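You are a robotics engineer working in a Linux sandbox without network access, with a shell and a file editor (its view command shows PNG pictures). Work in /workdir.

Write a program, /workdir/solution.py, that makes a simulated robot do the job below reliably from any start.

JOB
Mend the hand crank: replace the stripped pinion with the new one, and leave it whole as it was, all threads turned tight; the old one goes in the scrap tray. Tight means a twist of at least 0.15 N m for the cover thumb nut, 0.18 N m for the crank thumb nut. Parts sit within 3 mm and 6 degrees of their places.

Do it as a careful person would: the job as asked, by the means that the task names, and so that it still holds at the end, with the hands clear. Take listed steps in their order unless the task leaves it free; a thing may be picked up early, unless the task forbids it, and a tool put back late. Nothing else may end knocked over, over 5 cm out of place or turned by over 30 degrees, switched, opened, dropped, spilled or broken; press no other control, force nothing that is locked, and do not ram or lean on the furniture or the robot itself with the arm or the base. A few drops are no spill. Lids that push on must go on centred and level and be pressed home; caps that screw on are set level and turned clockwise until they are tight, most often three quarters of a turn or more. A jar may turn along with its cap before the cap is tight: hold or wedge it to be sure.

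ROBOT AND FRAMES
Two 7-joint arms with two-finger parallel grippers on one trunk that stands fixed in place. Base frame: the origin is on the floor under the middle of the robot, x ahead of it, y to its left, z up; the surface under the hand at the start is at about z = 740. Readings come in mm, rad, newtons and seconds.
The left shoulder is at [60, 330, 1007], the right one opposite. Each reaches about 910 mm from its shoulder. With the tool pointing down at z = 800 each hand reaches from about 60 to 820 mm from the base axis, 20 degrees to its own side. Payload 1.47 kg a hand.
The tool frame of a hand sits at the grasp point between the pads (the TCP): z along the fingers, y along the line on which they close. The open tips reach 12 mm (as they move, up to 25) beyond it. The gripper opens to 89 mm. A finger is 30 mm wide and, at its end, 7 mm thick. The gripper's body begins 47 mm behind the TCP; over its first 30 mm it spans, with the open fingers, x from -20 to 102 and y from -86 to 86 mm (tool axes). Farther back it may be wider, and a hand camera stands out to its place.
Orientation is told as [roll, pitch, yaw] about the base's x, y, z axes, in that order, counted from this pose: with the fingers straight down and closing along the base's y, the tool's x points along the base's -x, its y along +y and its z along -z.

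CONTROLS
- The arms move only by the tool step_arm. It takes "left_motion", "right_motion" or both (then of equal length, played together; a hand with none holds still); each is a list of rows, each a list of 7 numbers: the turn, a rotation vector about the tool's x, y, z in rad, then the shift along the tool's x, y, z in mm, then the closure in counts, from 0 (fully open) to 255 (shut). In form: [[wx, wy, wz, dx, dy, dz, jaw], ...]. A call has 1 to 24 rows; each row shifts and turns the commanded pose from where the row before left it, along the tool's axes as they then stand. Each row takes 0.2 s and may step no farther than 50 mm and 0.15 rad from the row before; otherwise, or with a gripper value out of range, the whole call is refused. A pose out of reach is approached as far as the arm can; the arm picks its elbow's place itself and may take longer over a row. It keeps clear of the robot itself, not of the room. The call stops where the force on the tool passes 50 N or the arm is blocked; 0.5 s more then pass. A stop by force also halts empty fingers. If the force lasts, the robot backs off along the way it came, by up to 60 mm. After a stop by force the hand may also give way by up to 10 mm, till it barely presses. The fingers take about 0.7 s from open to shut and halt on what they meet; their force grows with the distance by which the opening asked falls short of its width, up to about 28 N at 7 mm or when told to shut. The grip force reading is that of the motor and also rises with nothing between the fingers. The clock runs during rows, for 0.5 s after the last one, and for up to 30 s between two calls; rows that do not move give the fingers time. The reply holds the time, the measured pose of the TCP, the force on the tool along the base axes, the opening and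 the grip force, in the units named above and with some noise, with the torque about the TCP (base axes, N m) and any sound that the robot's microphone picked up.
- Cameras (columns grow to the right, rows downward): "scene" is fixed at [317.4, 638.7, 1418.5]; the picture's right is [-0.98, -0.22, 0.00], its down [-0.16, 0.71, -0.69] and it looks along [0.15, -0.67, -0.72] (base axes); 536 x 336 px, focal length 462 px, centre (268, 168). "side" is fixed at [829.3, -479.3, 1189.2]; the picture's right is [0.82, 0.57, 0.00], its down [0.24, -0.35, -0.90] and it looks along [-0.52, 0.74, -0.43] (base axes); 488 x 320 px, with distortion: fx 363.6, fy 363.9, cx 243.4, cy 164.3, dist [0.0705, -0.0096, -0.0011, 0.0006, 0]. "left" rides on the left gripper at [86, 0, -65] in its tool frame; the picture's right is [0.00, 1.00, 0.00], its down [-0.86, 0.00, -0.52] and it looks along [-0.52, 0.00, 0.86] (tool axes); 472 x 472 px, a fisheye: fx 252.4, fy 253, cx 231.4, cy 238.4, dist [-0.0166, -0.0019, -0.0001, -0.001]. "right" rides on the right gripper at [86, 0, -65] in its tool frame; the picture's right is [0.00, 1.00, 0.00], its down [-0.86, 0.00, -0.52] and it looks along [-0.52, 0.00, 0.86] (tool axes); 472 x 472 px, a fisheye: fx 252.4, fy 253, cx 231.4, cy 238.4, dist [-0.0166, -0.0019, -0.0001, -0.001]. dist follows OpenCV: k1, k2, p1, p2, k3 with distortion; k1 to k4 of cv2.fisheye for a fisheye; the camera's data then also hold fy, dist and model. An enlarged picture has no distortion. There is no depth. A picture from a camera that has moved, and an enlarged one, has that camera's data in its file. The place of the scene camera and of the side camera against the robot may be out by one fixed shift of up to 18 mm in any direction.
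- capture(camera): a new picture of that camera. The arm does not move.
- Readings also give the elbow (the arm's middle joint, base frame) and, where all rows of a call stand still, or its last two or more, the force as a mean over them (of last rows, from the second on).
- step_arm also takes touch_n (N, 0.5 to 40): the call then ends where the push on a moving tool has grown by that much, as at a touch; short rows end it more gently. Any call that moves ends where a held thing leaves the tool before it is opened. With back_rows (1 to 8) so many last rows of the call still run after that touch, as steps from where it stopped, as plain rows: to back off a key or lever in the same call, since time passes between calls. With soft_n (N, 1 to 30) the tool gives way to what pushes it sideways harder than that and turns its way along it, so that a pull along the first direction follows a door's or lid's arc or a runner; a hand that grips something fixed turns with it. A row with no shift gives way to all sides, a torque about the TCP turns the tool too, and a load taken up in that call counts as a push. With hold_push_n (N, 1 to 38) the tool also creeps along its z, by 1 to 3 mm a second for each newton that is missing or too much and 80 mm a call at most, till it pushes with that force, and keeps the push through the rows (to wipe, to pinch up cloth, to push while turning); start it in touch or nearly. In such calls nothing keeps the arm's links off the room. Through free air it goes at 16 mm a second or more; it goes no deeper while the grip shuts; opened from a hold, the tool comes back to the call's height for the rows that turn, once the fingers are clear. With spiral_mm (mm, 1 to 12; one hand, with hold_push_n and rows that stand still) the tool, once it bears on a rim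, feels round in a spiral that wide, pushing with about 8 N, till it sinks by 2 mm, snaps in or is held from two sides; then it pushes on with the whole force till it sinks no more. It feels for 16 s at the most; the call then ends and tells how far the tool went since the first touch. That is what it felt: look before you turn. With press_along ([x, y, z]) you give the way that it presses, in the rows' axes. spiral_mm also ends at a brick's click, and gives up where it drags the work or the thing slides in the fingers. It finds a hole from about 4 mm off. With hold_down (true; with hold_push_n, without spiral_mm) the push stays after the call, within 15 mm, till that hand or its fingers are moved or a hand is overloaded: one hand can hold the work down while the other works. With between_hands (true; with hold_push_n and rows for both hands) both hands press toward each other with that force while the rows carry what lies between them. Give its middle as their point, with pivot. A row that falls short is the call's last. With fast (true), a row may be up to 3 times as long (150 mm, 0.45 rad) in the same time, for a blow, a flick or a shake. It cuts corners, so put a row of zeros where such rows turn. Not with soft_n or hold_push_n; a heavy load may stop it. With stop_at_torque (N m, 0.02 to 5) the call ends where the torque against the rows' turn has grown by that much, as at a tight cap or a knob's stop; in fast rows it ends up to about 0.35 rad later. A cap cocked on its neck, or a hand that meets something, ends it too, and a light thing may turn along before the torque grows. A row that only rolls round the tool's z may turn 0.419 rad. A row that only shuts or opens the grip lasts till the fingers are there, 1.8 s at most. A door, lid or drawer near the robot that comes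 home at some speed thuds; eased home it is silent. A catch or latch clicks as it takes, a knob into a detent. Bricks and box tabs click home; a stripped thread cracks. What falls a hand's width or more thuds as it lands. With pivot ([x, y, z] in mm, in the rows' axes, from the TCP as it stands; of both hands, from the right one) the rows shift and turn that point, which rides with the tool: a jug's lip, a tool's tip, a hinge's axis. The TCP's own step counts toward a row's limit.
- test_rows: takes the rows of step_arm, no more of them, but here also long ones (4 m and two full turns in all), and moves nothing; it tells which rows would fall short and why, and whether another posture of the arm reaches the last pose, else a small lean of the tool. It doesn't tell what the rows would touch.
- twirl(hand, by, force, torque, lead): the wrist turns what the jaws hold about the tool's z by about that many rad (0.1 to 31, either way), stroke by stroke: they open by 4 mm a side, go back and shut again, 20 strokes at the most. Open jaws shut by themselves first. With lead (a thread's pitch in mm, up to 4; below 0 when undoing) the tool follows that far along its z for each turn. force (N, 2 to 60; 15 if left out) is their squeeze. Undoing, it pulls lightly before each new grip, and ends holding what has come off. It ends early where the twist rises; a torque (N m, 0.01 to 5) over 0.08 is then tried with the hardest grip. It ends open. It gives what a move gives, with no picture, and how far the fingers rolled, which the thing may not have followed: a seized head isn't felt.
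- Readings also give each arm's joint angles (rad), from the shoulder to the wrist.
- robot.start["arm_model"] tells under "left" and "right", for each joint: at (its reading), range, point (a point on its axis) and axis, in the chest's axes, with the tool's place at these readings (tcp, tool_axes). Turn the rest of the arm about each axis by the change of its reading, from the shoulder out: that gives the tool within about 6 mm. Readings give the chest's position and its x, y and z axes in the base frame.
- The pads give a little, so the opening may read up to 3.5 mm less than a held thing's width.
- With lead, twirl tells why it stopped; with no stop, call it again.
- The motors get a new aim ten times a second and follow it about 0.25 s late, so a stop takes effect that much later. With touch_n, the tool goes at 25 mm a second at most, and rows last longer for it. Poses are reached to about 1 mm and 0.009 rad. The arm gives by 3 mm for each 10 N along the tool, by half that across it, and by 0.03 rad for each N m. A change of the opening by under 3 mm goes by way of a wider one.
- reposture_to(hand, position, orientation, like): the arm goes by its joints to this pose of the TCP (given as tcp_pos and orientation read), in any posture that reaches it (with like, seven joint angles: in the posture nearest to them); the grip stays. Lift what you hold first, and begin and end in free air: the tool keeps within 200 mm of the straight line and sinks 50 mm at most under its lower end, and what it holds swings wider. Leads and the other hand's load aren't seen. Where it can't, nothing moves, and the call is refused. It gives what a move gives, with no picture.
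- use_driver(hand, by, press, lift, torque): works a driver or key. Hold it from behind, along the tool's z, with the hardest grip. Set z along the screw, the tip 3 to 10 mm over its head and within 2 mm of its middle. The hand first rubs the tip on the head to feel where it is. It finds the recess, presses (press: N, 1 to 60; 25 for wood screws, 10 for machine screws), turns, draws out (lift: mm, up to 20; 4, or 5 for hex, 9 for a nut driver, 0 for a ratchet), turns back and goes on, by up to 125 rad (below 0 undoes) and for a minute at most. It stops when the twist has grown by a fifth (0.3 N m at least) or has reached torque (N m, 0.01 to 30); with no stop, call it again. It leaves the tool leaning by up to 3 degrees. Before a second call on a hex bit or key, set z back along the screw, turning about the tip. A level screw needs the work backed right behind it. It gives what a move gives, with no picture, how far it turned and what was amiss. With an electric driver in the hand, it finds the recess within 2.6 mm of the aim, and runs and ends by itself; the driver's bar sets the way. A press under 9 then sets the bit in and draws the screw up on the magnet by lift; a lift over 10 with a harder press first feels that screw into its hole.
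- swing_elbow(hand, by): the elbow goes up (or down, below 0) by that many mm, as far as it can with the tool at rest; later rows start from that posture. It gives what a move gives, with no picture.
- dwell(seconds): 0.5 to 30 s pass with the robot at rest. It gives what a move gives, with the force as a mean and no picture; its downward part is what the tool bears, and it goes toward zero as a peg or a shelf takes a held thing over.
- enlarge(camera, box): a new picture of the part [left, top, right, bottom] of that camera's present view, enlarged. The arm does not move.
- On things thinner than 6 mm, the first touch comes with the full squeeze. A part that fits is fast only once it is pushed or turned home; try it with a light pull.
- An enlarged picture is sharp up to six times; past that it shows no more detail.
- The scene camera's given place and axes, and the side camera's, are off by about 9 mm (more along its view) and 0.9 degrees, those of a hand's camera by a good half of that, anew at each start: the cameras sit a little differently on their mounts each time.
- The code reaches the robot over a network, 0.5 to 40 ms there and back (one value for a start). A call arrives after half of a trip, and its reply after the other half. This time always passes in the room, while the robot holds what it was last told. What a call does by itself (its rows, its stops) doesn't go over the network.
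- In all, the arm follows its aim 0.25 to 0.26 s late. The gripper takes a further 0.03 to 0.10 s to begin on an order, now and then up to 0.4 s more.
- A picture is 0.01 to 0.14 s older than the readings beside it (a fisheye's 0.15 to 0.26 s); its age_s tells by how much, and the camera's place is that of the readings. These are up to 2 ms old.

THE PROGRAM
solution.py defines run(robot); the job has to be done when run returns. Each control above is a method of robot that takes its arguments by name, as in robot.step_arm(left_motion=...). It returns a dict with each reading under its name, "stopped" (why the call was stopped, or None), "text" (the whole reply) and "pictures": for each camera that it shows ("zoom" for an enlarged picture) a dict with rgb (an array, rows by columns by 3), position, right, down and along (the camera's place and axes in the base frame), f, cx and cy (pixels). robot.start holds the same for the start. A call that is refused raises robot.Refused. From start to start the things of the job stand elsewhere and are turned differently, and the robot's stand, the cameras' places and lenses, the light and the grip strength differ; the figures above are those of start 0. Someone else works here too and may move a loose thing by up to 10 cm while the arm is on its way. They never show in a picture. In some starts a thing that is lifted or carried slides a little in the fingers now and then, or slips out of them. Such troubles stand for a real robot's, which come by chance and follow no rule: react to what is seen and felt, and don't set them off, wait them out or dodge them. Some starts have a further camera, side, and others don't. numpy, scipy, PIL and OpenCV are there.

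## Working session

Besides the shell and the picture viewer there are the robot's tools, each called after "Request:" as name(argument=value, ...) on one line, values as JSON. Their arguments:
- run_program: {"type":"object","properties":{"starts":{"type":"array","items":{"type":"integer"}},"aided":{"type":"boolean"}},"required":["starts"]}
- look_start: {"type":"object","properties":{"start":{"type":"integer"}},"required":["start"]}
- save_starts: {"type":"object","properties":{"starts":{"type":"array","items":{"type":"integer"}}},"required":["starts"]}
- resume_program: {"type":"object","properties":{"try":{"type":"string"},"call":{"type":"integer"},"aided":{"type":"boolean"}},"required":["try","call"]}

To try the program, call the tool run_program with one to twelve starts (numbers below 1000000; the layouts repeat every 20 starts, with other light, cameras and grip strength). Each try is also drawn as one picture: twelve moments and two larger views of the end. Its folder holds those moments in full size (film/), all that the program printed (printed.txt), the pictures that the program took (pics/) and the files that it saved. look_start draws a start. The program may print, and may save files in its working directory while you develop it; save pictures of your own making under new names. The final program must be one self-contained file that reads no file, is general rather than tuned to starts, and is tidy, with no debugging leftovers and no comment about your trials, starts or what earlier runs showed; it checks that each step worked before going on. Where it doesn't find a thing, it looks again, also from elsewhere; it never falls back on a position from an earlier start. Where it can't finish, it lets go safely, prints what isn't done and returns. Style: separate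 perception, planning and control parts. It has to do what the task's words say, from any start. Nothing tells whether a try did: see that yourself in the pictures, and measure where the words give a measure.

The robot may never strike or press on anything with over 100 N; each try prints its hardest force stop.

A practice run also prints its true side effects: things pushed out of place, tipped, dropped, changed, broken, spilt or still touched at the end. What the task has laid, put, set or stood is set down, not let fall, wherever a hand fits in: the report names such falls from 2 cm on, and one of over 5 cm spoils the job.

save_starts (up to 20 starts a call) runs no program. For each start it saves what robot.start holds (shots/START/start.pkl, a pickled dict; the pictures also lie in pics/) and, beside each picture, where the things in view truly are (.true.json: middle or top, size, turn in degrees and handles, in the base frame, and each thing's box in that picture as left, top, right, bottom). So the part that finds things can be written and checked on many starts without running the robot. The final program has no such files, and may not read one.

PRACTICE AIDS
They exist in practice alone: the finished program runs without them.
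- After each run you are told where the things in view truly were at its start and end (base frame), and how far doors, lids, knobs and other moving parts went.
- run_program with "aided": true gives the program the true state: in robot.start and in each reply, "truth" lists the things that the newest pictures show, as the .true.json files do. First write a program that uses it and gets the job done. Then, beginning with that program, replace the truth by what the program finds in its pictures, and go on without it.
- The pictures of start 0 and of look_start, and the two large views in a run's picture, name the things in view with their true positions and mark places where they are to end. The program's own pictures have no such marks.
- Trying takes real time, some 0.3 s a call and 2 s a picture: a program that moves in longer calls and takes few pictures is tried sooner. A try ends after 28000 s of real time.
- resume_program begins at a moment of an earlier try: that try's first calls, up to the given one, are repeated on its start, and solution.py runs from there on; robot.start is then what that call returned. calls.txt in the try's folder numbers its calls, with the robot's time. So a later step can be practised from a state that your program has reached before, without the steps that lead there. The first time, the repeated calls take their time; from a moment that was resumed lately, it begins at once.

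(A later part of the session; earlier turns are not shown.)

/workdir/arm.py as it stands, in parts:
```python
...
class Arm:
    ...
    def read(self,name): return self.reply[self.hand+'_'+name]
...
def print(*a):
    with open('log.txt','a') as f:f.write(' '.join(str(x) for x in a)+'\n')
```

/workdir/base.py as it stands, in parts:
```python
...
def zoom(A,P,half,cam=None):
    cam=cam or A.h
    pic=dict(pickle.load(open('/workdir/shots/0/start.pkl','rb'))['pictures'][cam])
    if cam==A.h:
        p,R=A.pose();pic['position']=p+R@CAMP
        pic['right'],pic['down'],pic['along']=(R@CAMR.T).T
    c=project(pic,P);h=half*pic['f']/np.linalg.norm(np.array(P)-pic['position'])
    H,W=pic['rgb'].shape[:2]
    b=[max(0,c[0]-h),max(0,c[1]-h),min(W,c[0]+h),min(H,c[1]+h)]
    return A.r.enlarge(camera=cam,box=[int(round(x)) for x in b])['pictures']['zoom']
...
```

Request:
run_program(starts=[4], aided=true)

```text
start 4: the program ran to its end; ended at 30 s after 24 calls; force stops 0; side effects: none; picture: runs/014_start4/film.png
truly, at the start (base frame, mm): hand crank body middle [642.0, 98.0, 796.0], turned -76.0 degrees; new pinion middle [657.0, -46.0, 760.0], turned 118.0 degrees; gear cover middle [645.0, 87.0, 793.0], turned -76.0 degrees; crank arm middle [636.0, 123.0, 843.0], turned -76.0 degrees; cover thumb nut middle [613.0, 44.0, 806.0], turned -76.0 degrees; cover thumb nut middle [693.0, 64.0, 806.0], turned -76.0 degrees; crank thumb nut middle [642.0, 99.0, 835.0], turned -76.0 degrees; scrap top [469.0, -93.0, 756.0], turned 180.0 degrees; scrap tray middle [469.0, -93.0, 763.0], turned 180.0 degrees; hand crank board middle [575.0, 140.0, 755.0], turned -90.0 degrees; hand crank leaflet middle [859.0, 126.0, 873.0], turned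 -94.0 degrees
truly, at the end (base frame, mm): hand crank body middle [656.0, 99.0, 796.0], turned -79.0 degrees; new pinion middle [657.0, -46.0, 760.0], turned 118.0 degrees; gear cover middle [659.0, 88.0, 793.0], turned -79.0 degrees; crank arm middle [651.0, 125.0, 843.0], turned -79.0 degrees; cover thumb nut middle [625.0, 47.0, 806.0], turned -79.0 degrees; cover thumb nut middle [705.0, 63.0, 806.0], turned -79.0 degrees; crank thumb nut middle [656.0, 100.0, 835.0], turned -79.0 degrees; scrap top [469.0, -93.0, 756.0], turned 180.0 degrees; hand crank board middle [575.0, 140.0, 755.0], turned -90.0 degrees; scrap tray middle [469.0, -93.0, 763.0], turned 180.0 degrees; hand crank leaflet middle [859.0, 126.0, 873.0], turned -94.0 degrees; folded blue shorts middle [520.0, -572.0, 763.0], turned -90.0 degrees; folded blue shorts middle [506.0, -580.0, 747.0], turned -91.0 degrees
```

```bash
cd /workdir; d=$(ls -dt runs/* | head -1); cut -c1-420 $d/log.txt
```

```text
 t 5.9 p [500.3, 200.6, 929.1] o [-0.002, 0.0, 1.572] F [-0.5, -0.3, -0.2] T [-0.01, -0.02, 0.02] w 88.7 0.0 j7 -0.843 elb 1263.6 
[816. 254. 780.] left hand would fall short: row 1 (row 1: joint 1 at its end (1 is at the shoulder); short by 44.0 mm and 0.0 rad; no clear posture reaches the last pose from here; it does with the tool turned by [0.0, -0.524, 0.0] rad about the base axes) ['stopped', 'text', 'left hand would fall short', 'truth', 'pictures']
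[ 641. -160.  780.] left hand would fall short: row 1 (row 1: joint 1 at its end (1 is at the shoulder); short by 131.0 mm and 0.0 rad; no clear posture reaches the last pose from here; it does with the tool turned by [0.0, -0.524, 0.0] rad about the base axes) 
[816. 254. 860.] left hand would fall short: row 1 (row 1: joint 1 at its end (1 is at the shoulder); short by 47.0 mm and 0.0 rad; no clear posture reaches the last pose from here; it does with the tool turned by [0.0, -0.524, 0.0] rad about the base axes) 
[ 641. -160.  860.] left hand would fall short: row 1 (row 1: joint 1 at its end (1 is at the shoulder); short by 132.0 mm and 0.0 rad; no clear posture reaches the last pose from here; it does with the tool turned by [0.0, -0.524, 0.0] rad about the base axes) 
[816. 254. 930.] left hand would fall short: row 1 (row 1: joint 1 at its end (1 is at the shoulder); short by 61.0 mm and 0.0 rad; no clear posture reaches the last pose from here; it does with the tool turned by [0.0, -0.524, 0.0] rad about the base axes) 
[ 641. -160.  930.] left hand would fall short: row 1 (row 1: joint 1 at its end (1 is at the shoulder); short by 138.0 mm and 0.0 rad; no clear posture reaches the last pose from here; it does with the tool turned by [-0.367, -0.367, 0.0] rad about the base axes) 
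 t 8.1 p [640.5, 97.8, 929.3] o [-0.004, 0.002, 1.567] F [-0.1, -0.3, -0.2] T [-0.01, 0.03, 0.03] w 88.7 0.1 j7 -0.806 elb 1183.7 
 t 9.2 p [692.8, 64.3, 862.4] o [0.002, 0.002, 1.569] F [-0.8, 0.0, 2.9] T [0.01, 0.02, 0.0] w 88.7 0.2 j7 -0.819 elb 1098.7 
swing t 10.1 p [691.6, 64.3, 860.4] o [0.002, -0.002, 1.567] F [-0.4, 0.1, 0.0] T [-0.02, 0.0, 0.05] w 88.7 0.1 j7 -0.817 elb 1097.5 
 t 11.6 p [692.8, 63.8, 859.1] o [0.002, -0.002, 1.569] F [0.0, -0.1, 0.2] T [0.02, 0.0, 0.02] w 88.7 0.2 j7 -0.819 elb 1100.0 
[3.063, -1.176, -2.016, 0.953, -0.993, 1.473, -0.819]
  (resync) aim [657. -46. 810.] t 15.2 p [620.0, -30.6, 816.9] o [0.002, 0.005, 1.565] F [-1.4, -1.4, 0.0] T [0.07, -0.04, 0.02] w 88.7 0.1 j7 -0.503 elb 1045.3 
[-93.7, -489.3, 1206.7]
left joints allow a turn about the tool's z of: [2.443, -3.491]
chest position: [0.0, 0.1, 1007.0]
chest axes: [[1.0, 0.0001, 0.0], [-0.0001, 1.0, 0.0001], [0.0, -0.0001, 1.0]]
  (resync) aim [657. -46. 810.] t 16.7 p [620.0, -30.6, 816.9] o [0.0, 0.002, 1.567] F [0.3, 0.6, -0.1] T [0.02, -0.03, -0.02] w 88.7 0.2 j7 -0.499 elb 1044.6 

right_elbow: [-95.7, -489.5, 1203.3]
left joints allow a turn about the tool's z of: [2.443, -3.491]
chest position: [0.0, 0.2, 1007.0]
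chest axes: [[1.0, 0.0, 0.0], [0.0, 1.0, 0.0], [0.0, 0.0, 1.0]]
 t 16.7 p [620.0, -30.6, 816.9] o [0.0, 0.002, 1.567] F [0.3, 0.6, -0.1] T [0.02, -0.03, -0.02] w 88.7 0.2 j7 -0.499 elb 1044.6 
[3.06, -1.431, -1.611, 1.159, -1.426, 1.588, -0.499]
 t 20.4 p [539.4, 79.8, 779.6] o [0.004, -0.004, 1.815] F [-0.7, 0.2, 0.7] T [0.02, 0.02, -0.02] w 0.0 22.9 j7 -0.089 elb 1038.8 
  (resync) aim [600.  90. 781.] t 27.7 p [593.8, 86.7, 779.8] o [-0.016, 0.004, 1.813] F [-17.2, 2.6, 3.3] T [-0.03, -0.84, 0.27] w 0.0 22.3 j7 -0.208 elb 1033.3 
lbow: [-93.7, -488.4, 1206.0]
left joints allow a turn about the tool's z of: [2.793, -3.316]
chest position: [-0.4, 0.2, 1007.0]
chest axes: [[1.0, 0.0, 0.0005], [0.0, 1.0, 0.0], [-0.0005, 0.0, 1.0]]
push t 27.7 p [593.8, 86.7, 779.8] o [-0.016, 0.004, 1.813] F [-17.2, 2.6, 3.3] T [-0.03, -0.84, 0.27] w 0.0 22.3 j7 -0.208 elb 1033.3 
  (resync) aim [540.  80. 781.] t 28.6 p [548.4, 84.4, 782.9] o [0.012, -0.007, 1.817] F [0.3, 0.0, 0.3] T [-0.02, -0.01, -0.02] w 0.0 23.5 j7 -0.115 elb 1038.4 
-93.7, -488.4, 1206.0]
left joints allow a turn about the tool's z of: [2.793, -3.142]
chest position: [-0.1, 0.2, 1007.0]
chest axes: [[1.0, 0.0, 0.0001], [0.0, 1.0, -0.0001], [-0.0001, 0.0001, 1.0]]
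{'name': 'hand crank body', 'centre': [656.0, 99.0, 796.0], 'size': [168.0, 100.0, 88.0], 'yaw': -79.0, 'tilt': 0, 'foot_top_z': [752.0, 840.0]}
```

```bash
mkdir -p /workdir/src; cd /workdir; cat > src/p1_head.py <<'E'
"""Mend the hand crank: take it apart, swap the pinion and put it together again.

Lengths are in mm and angles in rad. A pose is a 4 x 4 matrix in the base frame.
"""
from dataclasses import dataclass

import cv2
import numpy as np
from scipy.optimize import least_squares
from scipy.spatial import cKDTree
from scipy.spatial.transform import Rotation


class Failure(Exception):
    """A step could not be done."""


# ================================================================ geometry

def wrap(angle, period=2 * np.pi):
    return (angle + period / 2) % period - period / 2


def heading(angle):
    return np.array([np.cos(angle), np.sin(angle), 0.0])


def frame(position, axes=np.eye(3)):
    pose = np.eye(4)
    pose[:3, :3], pose[:3, 3] = axes, position
    return pose


def upright(position, yaw=0.0):
    return frame(position, Rotation.from_euler("z", yaw).as_matrix())


def twist(motion):
    """The pose made of a shift (first three numbers) and a rotation vector."""
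    return frame(motion[:3], Rotation.from_rotvec(motion[3:]).as_matrix())


def apply(pose, points):
    return np.asarray(points, float) @ pose[:3, :3].T + pose[:3, 3]


def yaw_of(pose):
    return np.arctan2(pose[1, 0], pose[0, 0])


def tilt_of(pose):
    return np.arccos(np.clip(pose[2, 2], -1, 1))


def at_height(point, z):
    return np.array([point[0], point[1], z], float)


def distance(a, b):
    """The distance between two points, seen from above."""
    return float(np.hypot(a[0] - b[0], a[1] - b[1]))

E
cat > src/p3_vision.py <<'E'

# ================================================================ perception

class View:
    """A picture and the pose of its camera; mount is the error of that camera's given place."""

    def __init__(self, picture, mount=np.eye(4), fingers=None):
        self.picture, self.mount, self.fingers = picture, mount, fingers
        axes = np.column_stack([picture["right"], picture["down"], picture["along"]])
        self.given = frame(picture["position"], Rotation.from_matrix(axes).as_matrix())
        self.tone = np.log(np.asarray(picture["rgb"], np.float32) + 20)

    @property
    def camera(self):
        return self.given @ self.mount

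    def project(self, points):
        data = self.picture
        local = apply(np.linalg.inv(self.camera), points)
        if data.get("model") == "fisheye":
            radius = np.hypot(local[..., 0], local[..., 1]) + 1e-9
            angle = np.minimum(np.arctan2(radius, local[..., 2]), 1.4)
            scale = angle * np.polyval([*data["dist"][::-1], 1], angle ** 2) / radius
        else:
            scale = 1 / np.maximum(local[..., 2], 1)
        focal = np.array([data["f"], data.get("fy", data["f"])])
        return local[..., :2] * scale[..., None] * focal + [data["cx"], data["cy"]]

    def shows(self, points, margin=3):
        """Which points lie in the picture and are not behind the hand's own fingers."""
        pixels = self.project(points)
        size = np.array(self.tone.shape[1::-1])
        shown = np.all((pixels > margin) & (pixels < size - margin), axis=-1)
        if self.picture.get("model") == "fisheye":
            shown &= np.linalg.norm(pixels - size / 2, axis=-1) < 0.53 * size[0]
        if self.fingers:
            shown &= ~self._behind_fingers(points)
        return shown

    def _behind_fingers(self, points):
        tool, opening = self.fingers
        to_tool = np.linalg.inv(tool)
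        eye, local = apply(to_tool, self.camera[:3, 3]), apply(to_tool, points)
        hidden = np.zeros(local.shape[:-1], bool)
        for x in (16, 0, -16):
            share = (eye[0] - x) / np.maximum(eye[0] - local[..., 0], 1e-6)
            crossing = eye + share[..., None] * (local - eye)
            aside, above = np.abs(crossing[..., 1]) - opening / 2, tip_reach(opening) + 1 - crossing[..., 2]
            finger = (aside > -0.5) & (aside < 11 + 0.6 * above) & (above > 0)
            hidden |= (share < 1) & (finger | (above > 65))
        return hidden

    def sample(self, pixels, blur=0.0):
        tone = cv2.GaussianBlur(self.tone, (0, 0), blur) if blur else self.tone
        return cv2.remap(tone, (pixels - 0.5).astype(np.float32), None, cv2.INTER_LINEAR,
                         borderMode=cv2.BORDER_REPLICATE)

    def pixel_size(self, point):
        """How many mm a pixel spans at that point."""
        return np.linalg.norm(point - self.camera[:3, 3]) / self.picture["f"]

    def plan(self, grid):
        """The picture spread on a level grid of points, and which of them it shows."""
        middle = grid[len(grid) // 2, grid.shape[1] // 2]
        blur = 0.4 * abs(grid[0, 1, 0] - grid[0, 0, 0]) / self.pixel_size(middle)
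        return self.sample(self.project(grid), max(blur, 0.5)), self.shows(grid)


def level_grid(middle, half, cell):
    steps = np.arange(-half, half + 1) * cell
    x, y = np.meshgrid(middle[0] + steps, middle[1] + steps)
    return np.stack([x, y, np.full_like(x, middle[2])], axis=-1)


def edge_field(view, grid):
    """Edge directions on a level grid as complex numbers of twice their angle, of size up to 1."""
    tone, shown = view.plan(grid)
    across, along = (cv2.Sobel(tone, cv2.CV_32F, *order) / 8 for order in ((1, 0), (0, 1)))
    slope = across + 1j * along
    field = (slope ** 2).sum(axis=-1) / ((np.abs(slope) ** 2).sum(axis=-1) + 0.06 ** 2) * shown
    return cv2.GaussianBlur(field.real, (0, 0), 0.7) + 1j * cv2.GaussianBlur(field.imag, (0, 0), 0.7)


def search(view, edges, guess, reach, yaws=(0.0,), cell=1.0):
    """The level pose within reach of the guess, turned by one of the yaws, whose edges fit best."""
    span = int(np.ceil(reach / cell))
    half = span + int(np.hypot(*edges.points[:, :2].T).max() / cell) + 2
    origin = guess[:3, 3]
    levels = np.round(edges.points[:, 2] / cell)
    fields = {level: edge_field(view, level_grid(origin + [0, 0, level * cell], half, cell))
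              for level in np.unique(levels)}
    best_score, best = -np.inf, guess
    for turn in yaws:
        pose = upright(origin, yaw_of(guess) + turn)
        facing = edges.facing(pose, view.camera[:3, 3])
        cells = np.round((apply(pose, edges.points) - origin)[:, :2] / cell).astype(int) + half - span
        tangents = edges.tangents @ pose[:3, :3].T
        expected = -(tangents[:, 0] - 1j * tangents[:, 1]) ** 2 * edges.weights
        score = np.zeros((2 * span + 1, 2 * span + 1))
        for i in np.flatnonzero(facing):
            column, row = cells[i]
            score += (fields[levels[i]][row:row + 2 * span + 1, column:column + 2 * span + 1] * expected[i]).real
        score /= edges.weights[facing].sum()
        row, column = np.unravel_index(score.argmax(), score.shape)
        if score[row, column] > best_score:
            best_score = score[row, column]
            best = upright(origin + [(column - span) * cell, (row - span) * cell, 0], yaw_of(pose))
    return best, best_score


@dataclass
class Matches:
    """Points of a model with the picture's edges that were found across them."""
    points: np.ndarray
    pixels: np.ndarray
    normals: np.ndarray
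    weights: np.ndarray
    pixel_size: float
    sought: float

    def misses(self, view, pose):
        offsets = view.project(apply(pose, self.points)) - self.pixels
        return (offsets * self.normals).sum(axis=1) * self.pixel_size

    def share(self, view, pose):
        """The share of the visible model edges that lie on an edge of the picture."""
        close = np.abs(self.misses(view, pose)) < max(0.3, self.pixel_size)
        return float(self.weights[close].sum() / self.sought)


def match_edges(view, edges, pose, reach):
    """For each visible model point the strongest edge, or gold line, within reach across it."""
    points = apply(pose, edges.points)
    used = edges.facing(pose, view.camera[:3, 3]) & view.shows(points)
    if used.sum() < 12:
        return None
    size = view.pixel_size(points[used].mean(axis=0))
    pixels = view.project(points[used])
    along = view.project(points[used] + 0.2 * edges.tangents[used] @ pose[:3, :3].T) - pixels
    along /= np.linalg.norm(along, axis=1, keepdims=True) + 1e-9
    normals = along[:, ::-1] * [1, -1]
    width = int(np.clip(round(0.9 / size / 0.5), 3, 30))
    count = int(np.ceil(max(reach / size, 1.5) / 0.5))
    steps = np.arange(-count - width, count + width + 1) * 0.5
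    line = pixels[:, None] + steps[:, None] * normals[:, None]
    blur = max(0.7, 0.06 / size)
    profile = sum(view.sample(line + k * blur * along[:, None], blur) for k in (-1.5, 0, 1.5)) / 3
    inner = slice(width, -width)
    step = np.linalg.norm(np.roll(profile, -2, 1) - np.roll(profile, 2, 1), axis=-1)[:, inner] * blur
    gold = profile[..., 0] - 0.5 * profile[..., 2]
    gold = cv2.blur(gold, (width // 2 * 2 + 1, 1))
    ridge = (gold - np.maximum(np.roll(gold, width, 1), np.roll(gold, -width, 1)))[:, inner]
    strength = np.where(edges.lines[used, None], 2 * ridge, step)
    peaks = np.zeros_like(strength, bool)
    peaks[:, 1:-1] = (strength[:, 1:-1] >= strength[:, :-2]) & (strength[:, 1:-1] > strength[:, 2:])
    nearness = np.exp(-0.5 * (steps[inner] / steps[inner][-1]) ** 2)
    merit = np.where(peaks & (strength > 0.05), strength / (strength + 0.3) * nearness, 0)
    rows = np.flatnonzero(merit.max(axis=1) > 0)
    if len(rows) < 10:
        return None
    index = merit[rows].argmax(axis=1)
    before, peak, after = (strength[rows, index + k] for k in (-1, 0, 1))
    offset = steps[inner][index] + 0.25 * (after - before) / (2 * peak - before - after)
    return Matches(edges.points[used][rows], pixels[rows] + offset[:, None] * normals[rows], normals[rows],
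                   edges.weights[used][rows], size, edges.weights[used].sum())


X, Y, Z, ROLL, PITCH, YAW = range(6)


def refine(view, edges, pose, free, about=None, reaches=(1.6, 0.8, 0.5)):
    """Fit a pose to the picture's edges by the free motions, along the axes of about if given.

    Gives the pose and the share of the model's edges that the picture confirms.
    """
    free, share = list(free), 0.0
    unit = np.array([1, 1, 1, 0.02, 0.02, 0.02])[free]
    for reach in reaches:
        matches = match_edges(view, edges, pose, reach)
        if matches is None:
            return pose, 0.0
        pivot = frame(pose[:3, 3], np.eye(3) if about is None else about[:3, :3])

        def moved(values):
            motion = np.zeros(6)
            motion[free] = values * unit
            return pivot @ twist(motion) @ np.linalg.inv(pivot) @ pose

        def misses(values):
            return np.r_[matches.misses(view, moved(values)) * np.sqrt(matches.weights), 0.03 * values]

        pose = moved(least_squares(misses, np.zeros(len(free)), loss="cauchy", f_scale=reach / 4).x)
        share = matches.share(view, pose)
    return pose, share


def calibrate(views, poses, edges):
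    """The camera's mounting error and the pose of a thing that was fitted in each of the views."""
    mount = np.eye(4)
    pose = upright(np.mean([p[:3, 3] for p in poses], axis=0), yaw_of(poses[0]))
    unit = np.array([1, 1, 1, 0.005, 0.005, 0.005, 1, 1, 1, 0.02])
    for reach in (0.8, 0.8, 0.5):
        found = [(view, match_edges(view, edges, p, reach)) for view, p in zip(views, poses)]
        found = [(view, matches) for view, matches in found if matches]

        def moved(values):
            values = values * unit
            return mount @ twist(values[:6]), upright(pose[:3, 3] + values[6:9], yaw_of(pose) + values[9])

        def misses(values):
            trial_mount, trial_pose = moved(values)
            for view in views:
                view.mount = trial_mount
            return np.concatenate([m.misses(view, trial_pose) for view, m in found] + [0.02 * values])

        start = least_squares(misses, np.zeros(10)).x
        values = least_squares(misses, start, loss="cauchy", f_scale=0.2).x
        misses(values)
        mount, pose = moved(values)
        poses = [pose] * len(views)
    return mount, pose, float(np.mean([m.share(view, pose) for view, m in found]))

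E
cat > src/p2_model.py <<'E'

# ================================================================ the things

OPENINGS = (0, 18.5, 26, 36.9, 54, 88.7)


def closure(opening):
    return float(np.interp(opening, OPENINGS, (255, 200, 180, 150, 100, 0)))


def tip_reach(opening):
    """How far the fingertips reach beyond the TCP."""
    return float(np.interp(opening, OPENINGS, (24.3, 25.4, 25.1, 24.5, 22.2, 12.5)))


@dataclass
class Edges:
    """Points along a thing's edges. Those with a wall are seen only from the side that it faces."""
    points: np.ndarray
    tangents: np.ndarray
    walls: np.ndarray
    lines: np.ndarray
    weights: np.ndarray

    def __add__(self, other):
        return Edges(*(np.concatenate(pair) for pair in zip(vars(self).values(), vars(other).values())))

    def where(self, test):
        keep = test(*self.points.T)
        return Edges(*(field[keep] for field in vars(self).values()))

    def shifted(self, *offset):
        return Edges(self.points + offset, self.tangents, self.walls, self.lines, self.weights)

    def facing(self, pose, eye):
        sight = apply(np.linalg.inv(pose), eye) - self.points
        sight /= np.linalg.norm(sight, axis=1, keepdims=True)
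        return ~self.walls.any(axis=1) | ((self.walls * sight).sum(axis=1) > 0.1)


def outline(corners, z, spacing=3.0, wall=0, line=False, weight=1.0):
    """Edges along a closed, anticlockwise polygon; wall is 1 or -1 if it is seen only from outside or inside."""
    corners = np.vstack([corners, corners[:1]])
    lengths = np.r_[0, np.cumsum(np.linalg.norm(np.diff(corners, axis=0), axis=1))]
    count = max(int(lengths[-1] / spacing), 12)
    places = (np.arange(count) + 0.5) * lengths[-1] / count

    def at(s):
        return np.column_stack([np.interp(s, lengths, c) for c in corners.T] + [np.full(count, float(z))])

    tangents = at(places + 0.01) - at(places - 0.01)
    tangents /= np.linalg.norm(tangents, axis=1, keepdims=True)
    return Edges(at(places), tangents, wall * np.cross(tangents, [0, 0, 1]), np.full(count, line),
                 np.full(count, weight))


def ring(radius, x=0.0, y=0.0):
    angles = np.linspace(0, 2 * np.pi, 180, endpoint=False)
    return np.column_stack([x + radius * np.cos(angles), y + radius * np.sin(angles)])


def box(x0, x1, y0, y1):
    return np.array([[x0, y0], [x1, y0], [x1, y1], [x0, y1]], float)


def hull(*rings):
    return cv2.convexHull(np.vstack(rings).astype(np.float32))[:, 0].astype(float)


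def circle(radius, z, spacing=1.5, **kind):
    return outline(ring(radius), z, spacing, **kind)

E
cat > dev.py <<'E'
import glob,pickle
for f in sorted(glob.glob('/workdir/src/p[1-4]_*.py')): exec(compile(open(f).read(),f,'exec'))
from PIL import Image
DOWN=np.diag([-1.,1,-1])
def load(d):return pickle.load(open(d+'/log.pkl','rb'))
def tool_of(p):return frame(p['tcp'],Rotation.from_euler('xyz',p['ori']).as_matrix()@DOWN)
def mk(p,mount=np.eye(4)):return View(p,mount,(tool_of(p),p['width']))
def T(L,name):
    for p in L:
        for t in p['truth'] or []:
            if t['name']==name:return t
def draw(view,edges,pose,scale=2,img=None,col=(255,0,255)):
    im=cv2.resize(np.ascontiguousarray(view.picture['rgb']),None,fx=scale,fy=scale,interpolation=cv2.INTER_CUBIC) if img is None else img
    P=apply(pose,edges.points);u=edges.facing(pose,view.camera[:3,3])&view.shows(P)
    for q in view.project(P[u]):cv2.circle(im,tuple(np.round((q*scale-.5)*8).astype(int)),int(8*max(1,scale*.6)),col,-1,cv2.LINE_AA,3)
    return im
def ortho(view,pose,z,mid,half,cell,tick=10):
    g=level_grid([*mid,z],int(half/cell),cell);g=g[::-1]
    im=np.clip(np.exp(view.sample(view.project(apply(pose,g))))-20,0,255)
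    im=(255*(im/255)**.7).astype(np.uint8).copy();n=len(g)
    for k in range(-200,200,tick):
        c=int(round((k-g[0,0,0])/cell));r=int(round((g[0,0,1]-k)/cell))
        if 0<=c<n:cv2.putText(im,str(k),(c-8,12),0,.35,(0,255,255))
        if 0<=r<n:cv2.putText(im,str(k),(0,r+3),0,.35,(0,255,255))
        for k2 in range(-200,200,tick):
            r=int(round((g[0,0,1]-k2)/cell))
            if 0<=c<n and 0<=r<n:cv2.drawMarker(im,(c,r),(255,0,0),0,5)
    return im
def save(ims,cols,name='v/a.png'):
    h=max(i.shape[0] for i in ims);w=max(i.shape[1] for i in ims);rows=-(-len(ims)//cols)
    M=np.zeros((h*rows,w*cols,3),np.uint8)
    for k,i in enumerate(ims):M[k//cols*h:k//cols*h+i.shape[0],k%cols*w:k%cols*w+i.shape[1]]=i
    Image.fromarray(M).save('/workdir/'+name)
np.set_printoptions(precision=2,suppress=True,linewidth=200)
E
cat > t1.py <<'E'
exec(open('dev.py').read())
import time
def nut(R,r):return circle(R-.7,14)+circle(r,14,1.)
E=nut(12.5,3.3).shifted(46,41,47)+nut(12.5,3.3).shifted(46,-41,47)+nut(13.5,4.3).shifted(0,0,76)
out={}
for d in sorted(glob.glob('runs/013*')):
    L=load(d);t=T(L,'crank thumb nut');g=upright([*t['centre'][:2],752],np.radians(t['yaw']))
    vs=[mk(p) for p in L if p['tag']=='cal'];ps=[];t0=time.time();o=[]
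    for v in vs:
        p,s=search(v,E,g,14,np.radians([-2,0,2]));p,q=refine(v,E,p,(X,Y,Z,YAW));ps.append(p);o+=[s,q]
    m,p,q=calibrate(vs,ps,E)
    print(d,np.array(o),'mount',m[:3,3],np.degrees(Rotation.from_matrix(m[:3,:3]).as_rotvec()),'pose',p[:3,3]-g[:3,3],np.degrees(yaw_of(p)-yaw_of(g)).round(2),round(q,2),round(time.time()-t0,1), L[0]['f'],apply(np.linalg.inv(tool_of(L[0])),L[0]['position']))
    out[d]=(m,p)
    if d.endswith('t2'):save([ortho(vs[0],p,48,(20,0),65,.14),ortho(vs[4],p,16,(25,0),70,.15)],2)
pickle.dump(out,open('cal.pkl','wb'))
E
python3 t1.py
```

```text
runs/013_start11 [0.78 0.7  0.82 0.61 0.74 0.61 0.81 0.59 0.79 0.62] mount [ 4.01 -3.89  1.77] [-0.03 -0.26 -0.54] pose [ 0.71 -0.18 -2.57] -0.09 0.5 1.4 252.4 [ 86.7   -0.06 -63.  ]
runs/013_start13 [0.63 0.62 0.65 0.56 0.61 0.45 0.59 0.51 0.63 0.5 ] mount [-1.4   0.49  7.39] [ 0.59  0.43 -0.11] pose [ 0.31  0.2  -1.21] 0.16 0.51 1.5 252.4 [ 86.83   0.14 -63.93]
runs/013_start15 [0.73 0.7  0.75 0.63 0.69 0.59 0.69 0.58 0.74 0.64] mount [-4.41  1.63 -1.51] [ 0.13 -0.87  0.73] pose [ 0.67  0.03 -0.91] 0.17 0.57 1.8 252.4 [ 86.07  -0.33 -63.37]
runs/013_start2 [0.77 0.65 0.82 0.62 0.76 0.58 0.78 0.58 0.81 0.66] mount [ 4.17 -0.15 -0.25] [-0.17 -0.71  0.72] pose [ 0.28  0.77 -1.1 ] -1.01 0.51 1.5 252.4 [ 86.57   0.44 -63.47]
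runs/013_start3 [0.53 0.52 0.5  0.35 0.47 0.34 0.47 0.32 0.49 0.33] mount [-0.55  3.96  7.59] [ 1.19 -1.61  2.73] pose [0.83 3.07 0.8 ] -2.34 0.43 1.4 252.4 [ 86.28   0.4  -63.67]
runs/013_start4 [0.73 0.66 0.59 0.49 0.67 0.56 0.59 0.39 0.64 0.45] mount [0.11 0.1  6.93] [-0.84 -0.58  0.18] pose [-0.47 -0.54 -0.37] -0.5 0.51 1.3 252.4 [ 86.4    0.68 -63.7 ]
runs/013_start5 [0.58 0.65 0.6  0.57 0.58 0.59 0.53 0.36 0.62 0.5 ] mount [1.09 0.52 6.28] [ 0.37 -0.77  1.02] pose [-0.24  0.04  0.31] -0.82 0.5 1.4 252.4 [ 86.13   0.11 -63.43]
runs/013_start6 [0.76 0.66 0.77 0.63 0.79 0.53 0.79 0.61 0.78 0.67] mount [ 0.35 -1.56 -2.34] [ 0.68 -0.13 -0.9 ] pose [ 0.45 -0.25 -0.64] 0.6 0.54 1.6 252.4 [ 86.71   0.06 -63.86]
runs/013_start7 [0.76 0.5  0.79 0.61 0.68 0.5  0.74 0.56 0.68 0.52] mount [1.41 3.8  2.24] [ 0.49 -1.57 -0.01] pose [-0.13  0.46 -2.61] 0.21 0.43 1.1 252.4 [ 85.97   0.41 -64.17]
runs/013_start9 [0.79 0.66 0.83 0.56 0.77 0.68 0.79 0.61 0.81 0.66] mount [-2.42 -1.24  1.13] [ 0.25 -0.42  0.25] pose [-1.22  0.57 -1.98] -0.42 0.51 1.2 252.4 [ 85.59  -0.13 -63.13]
```

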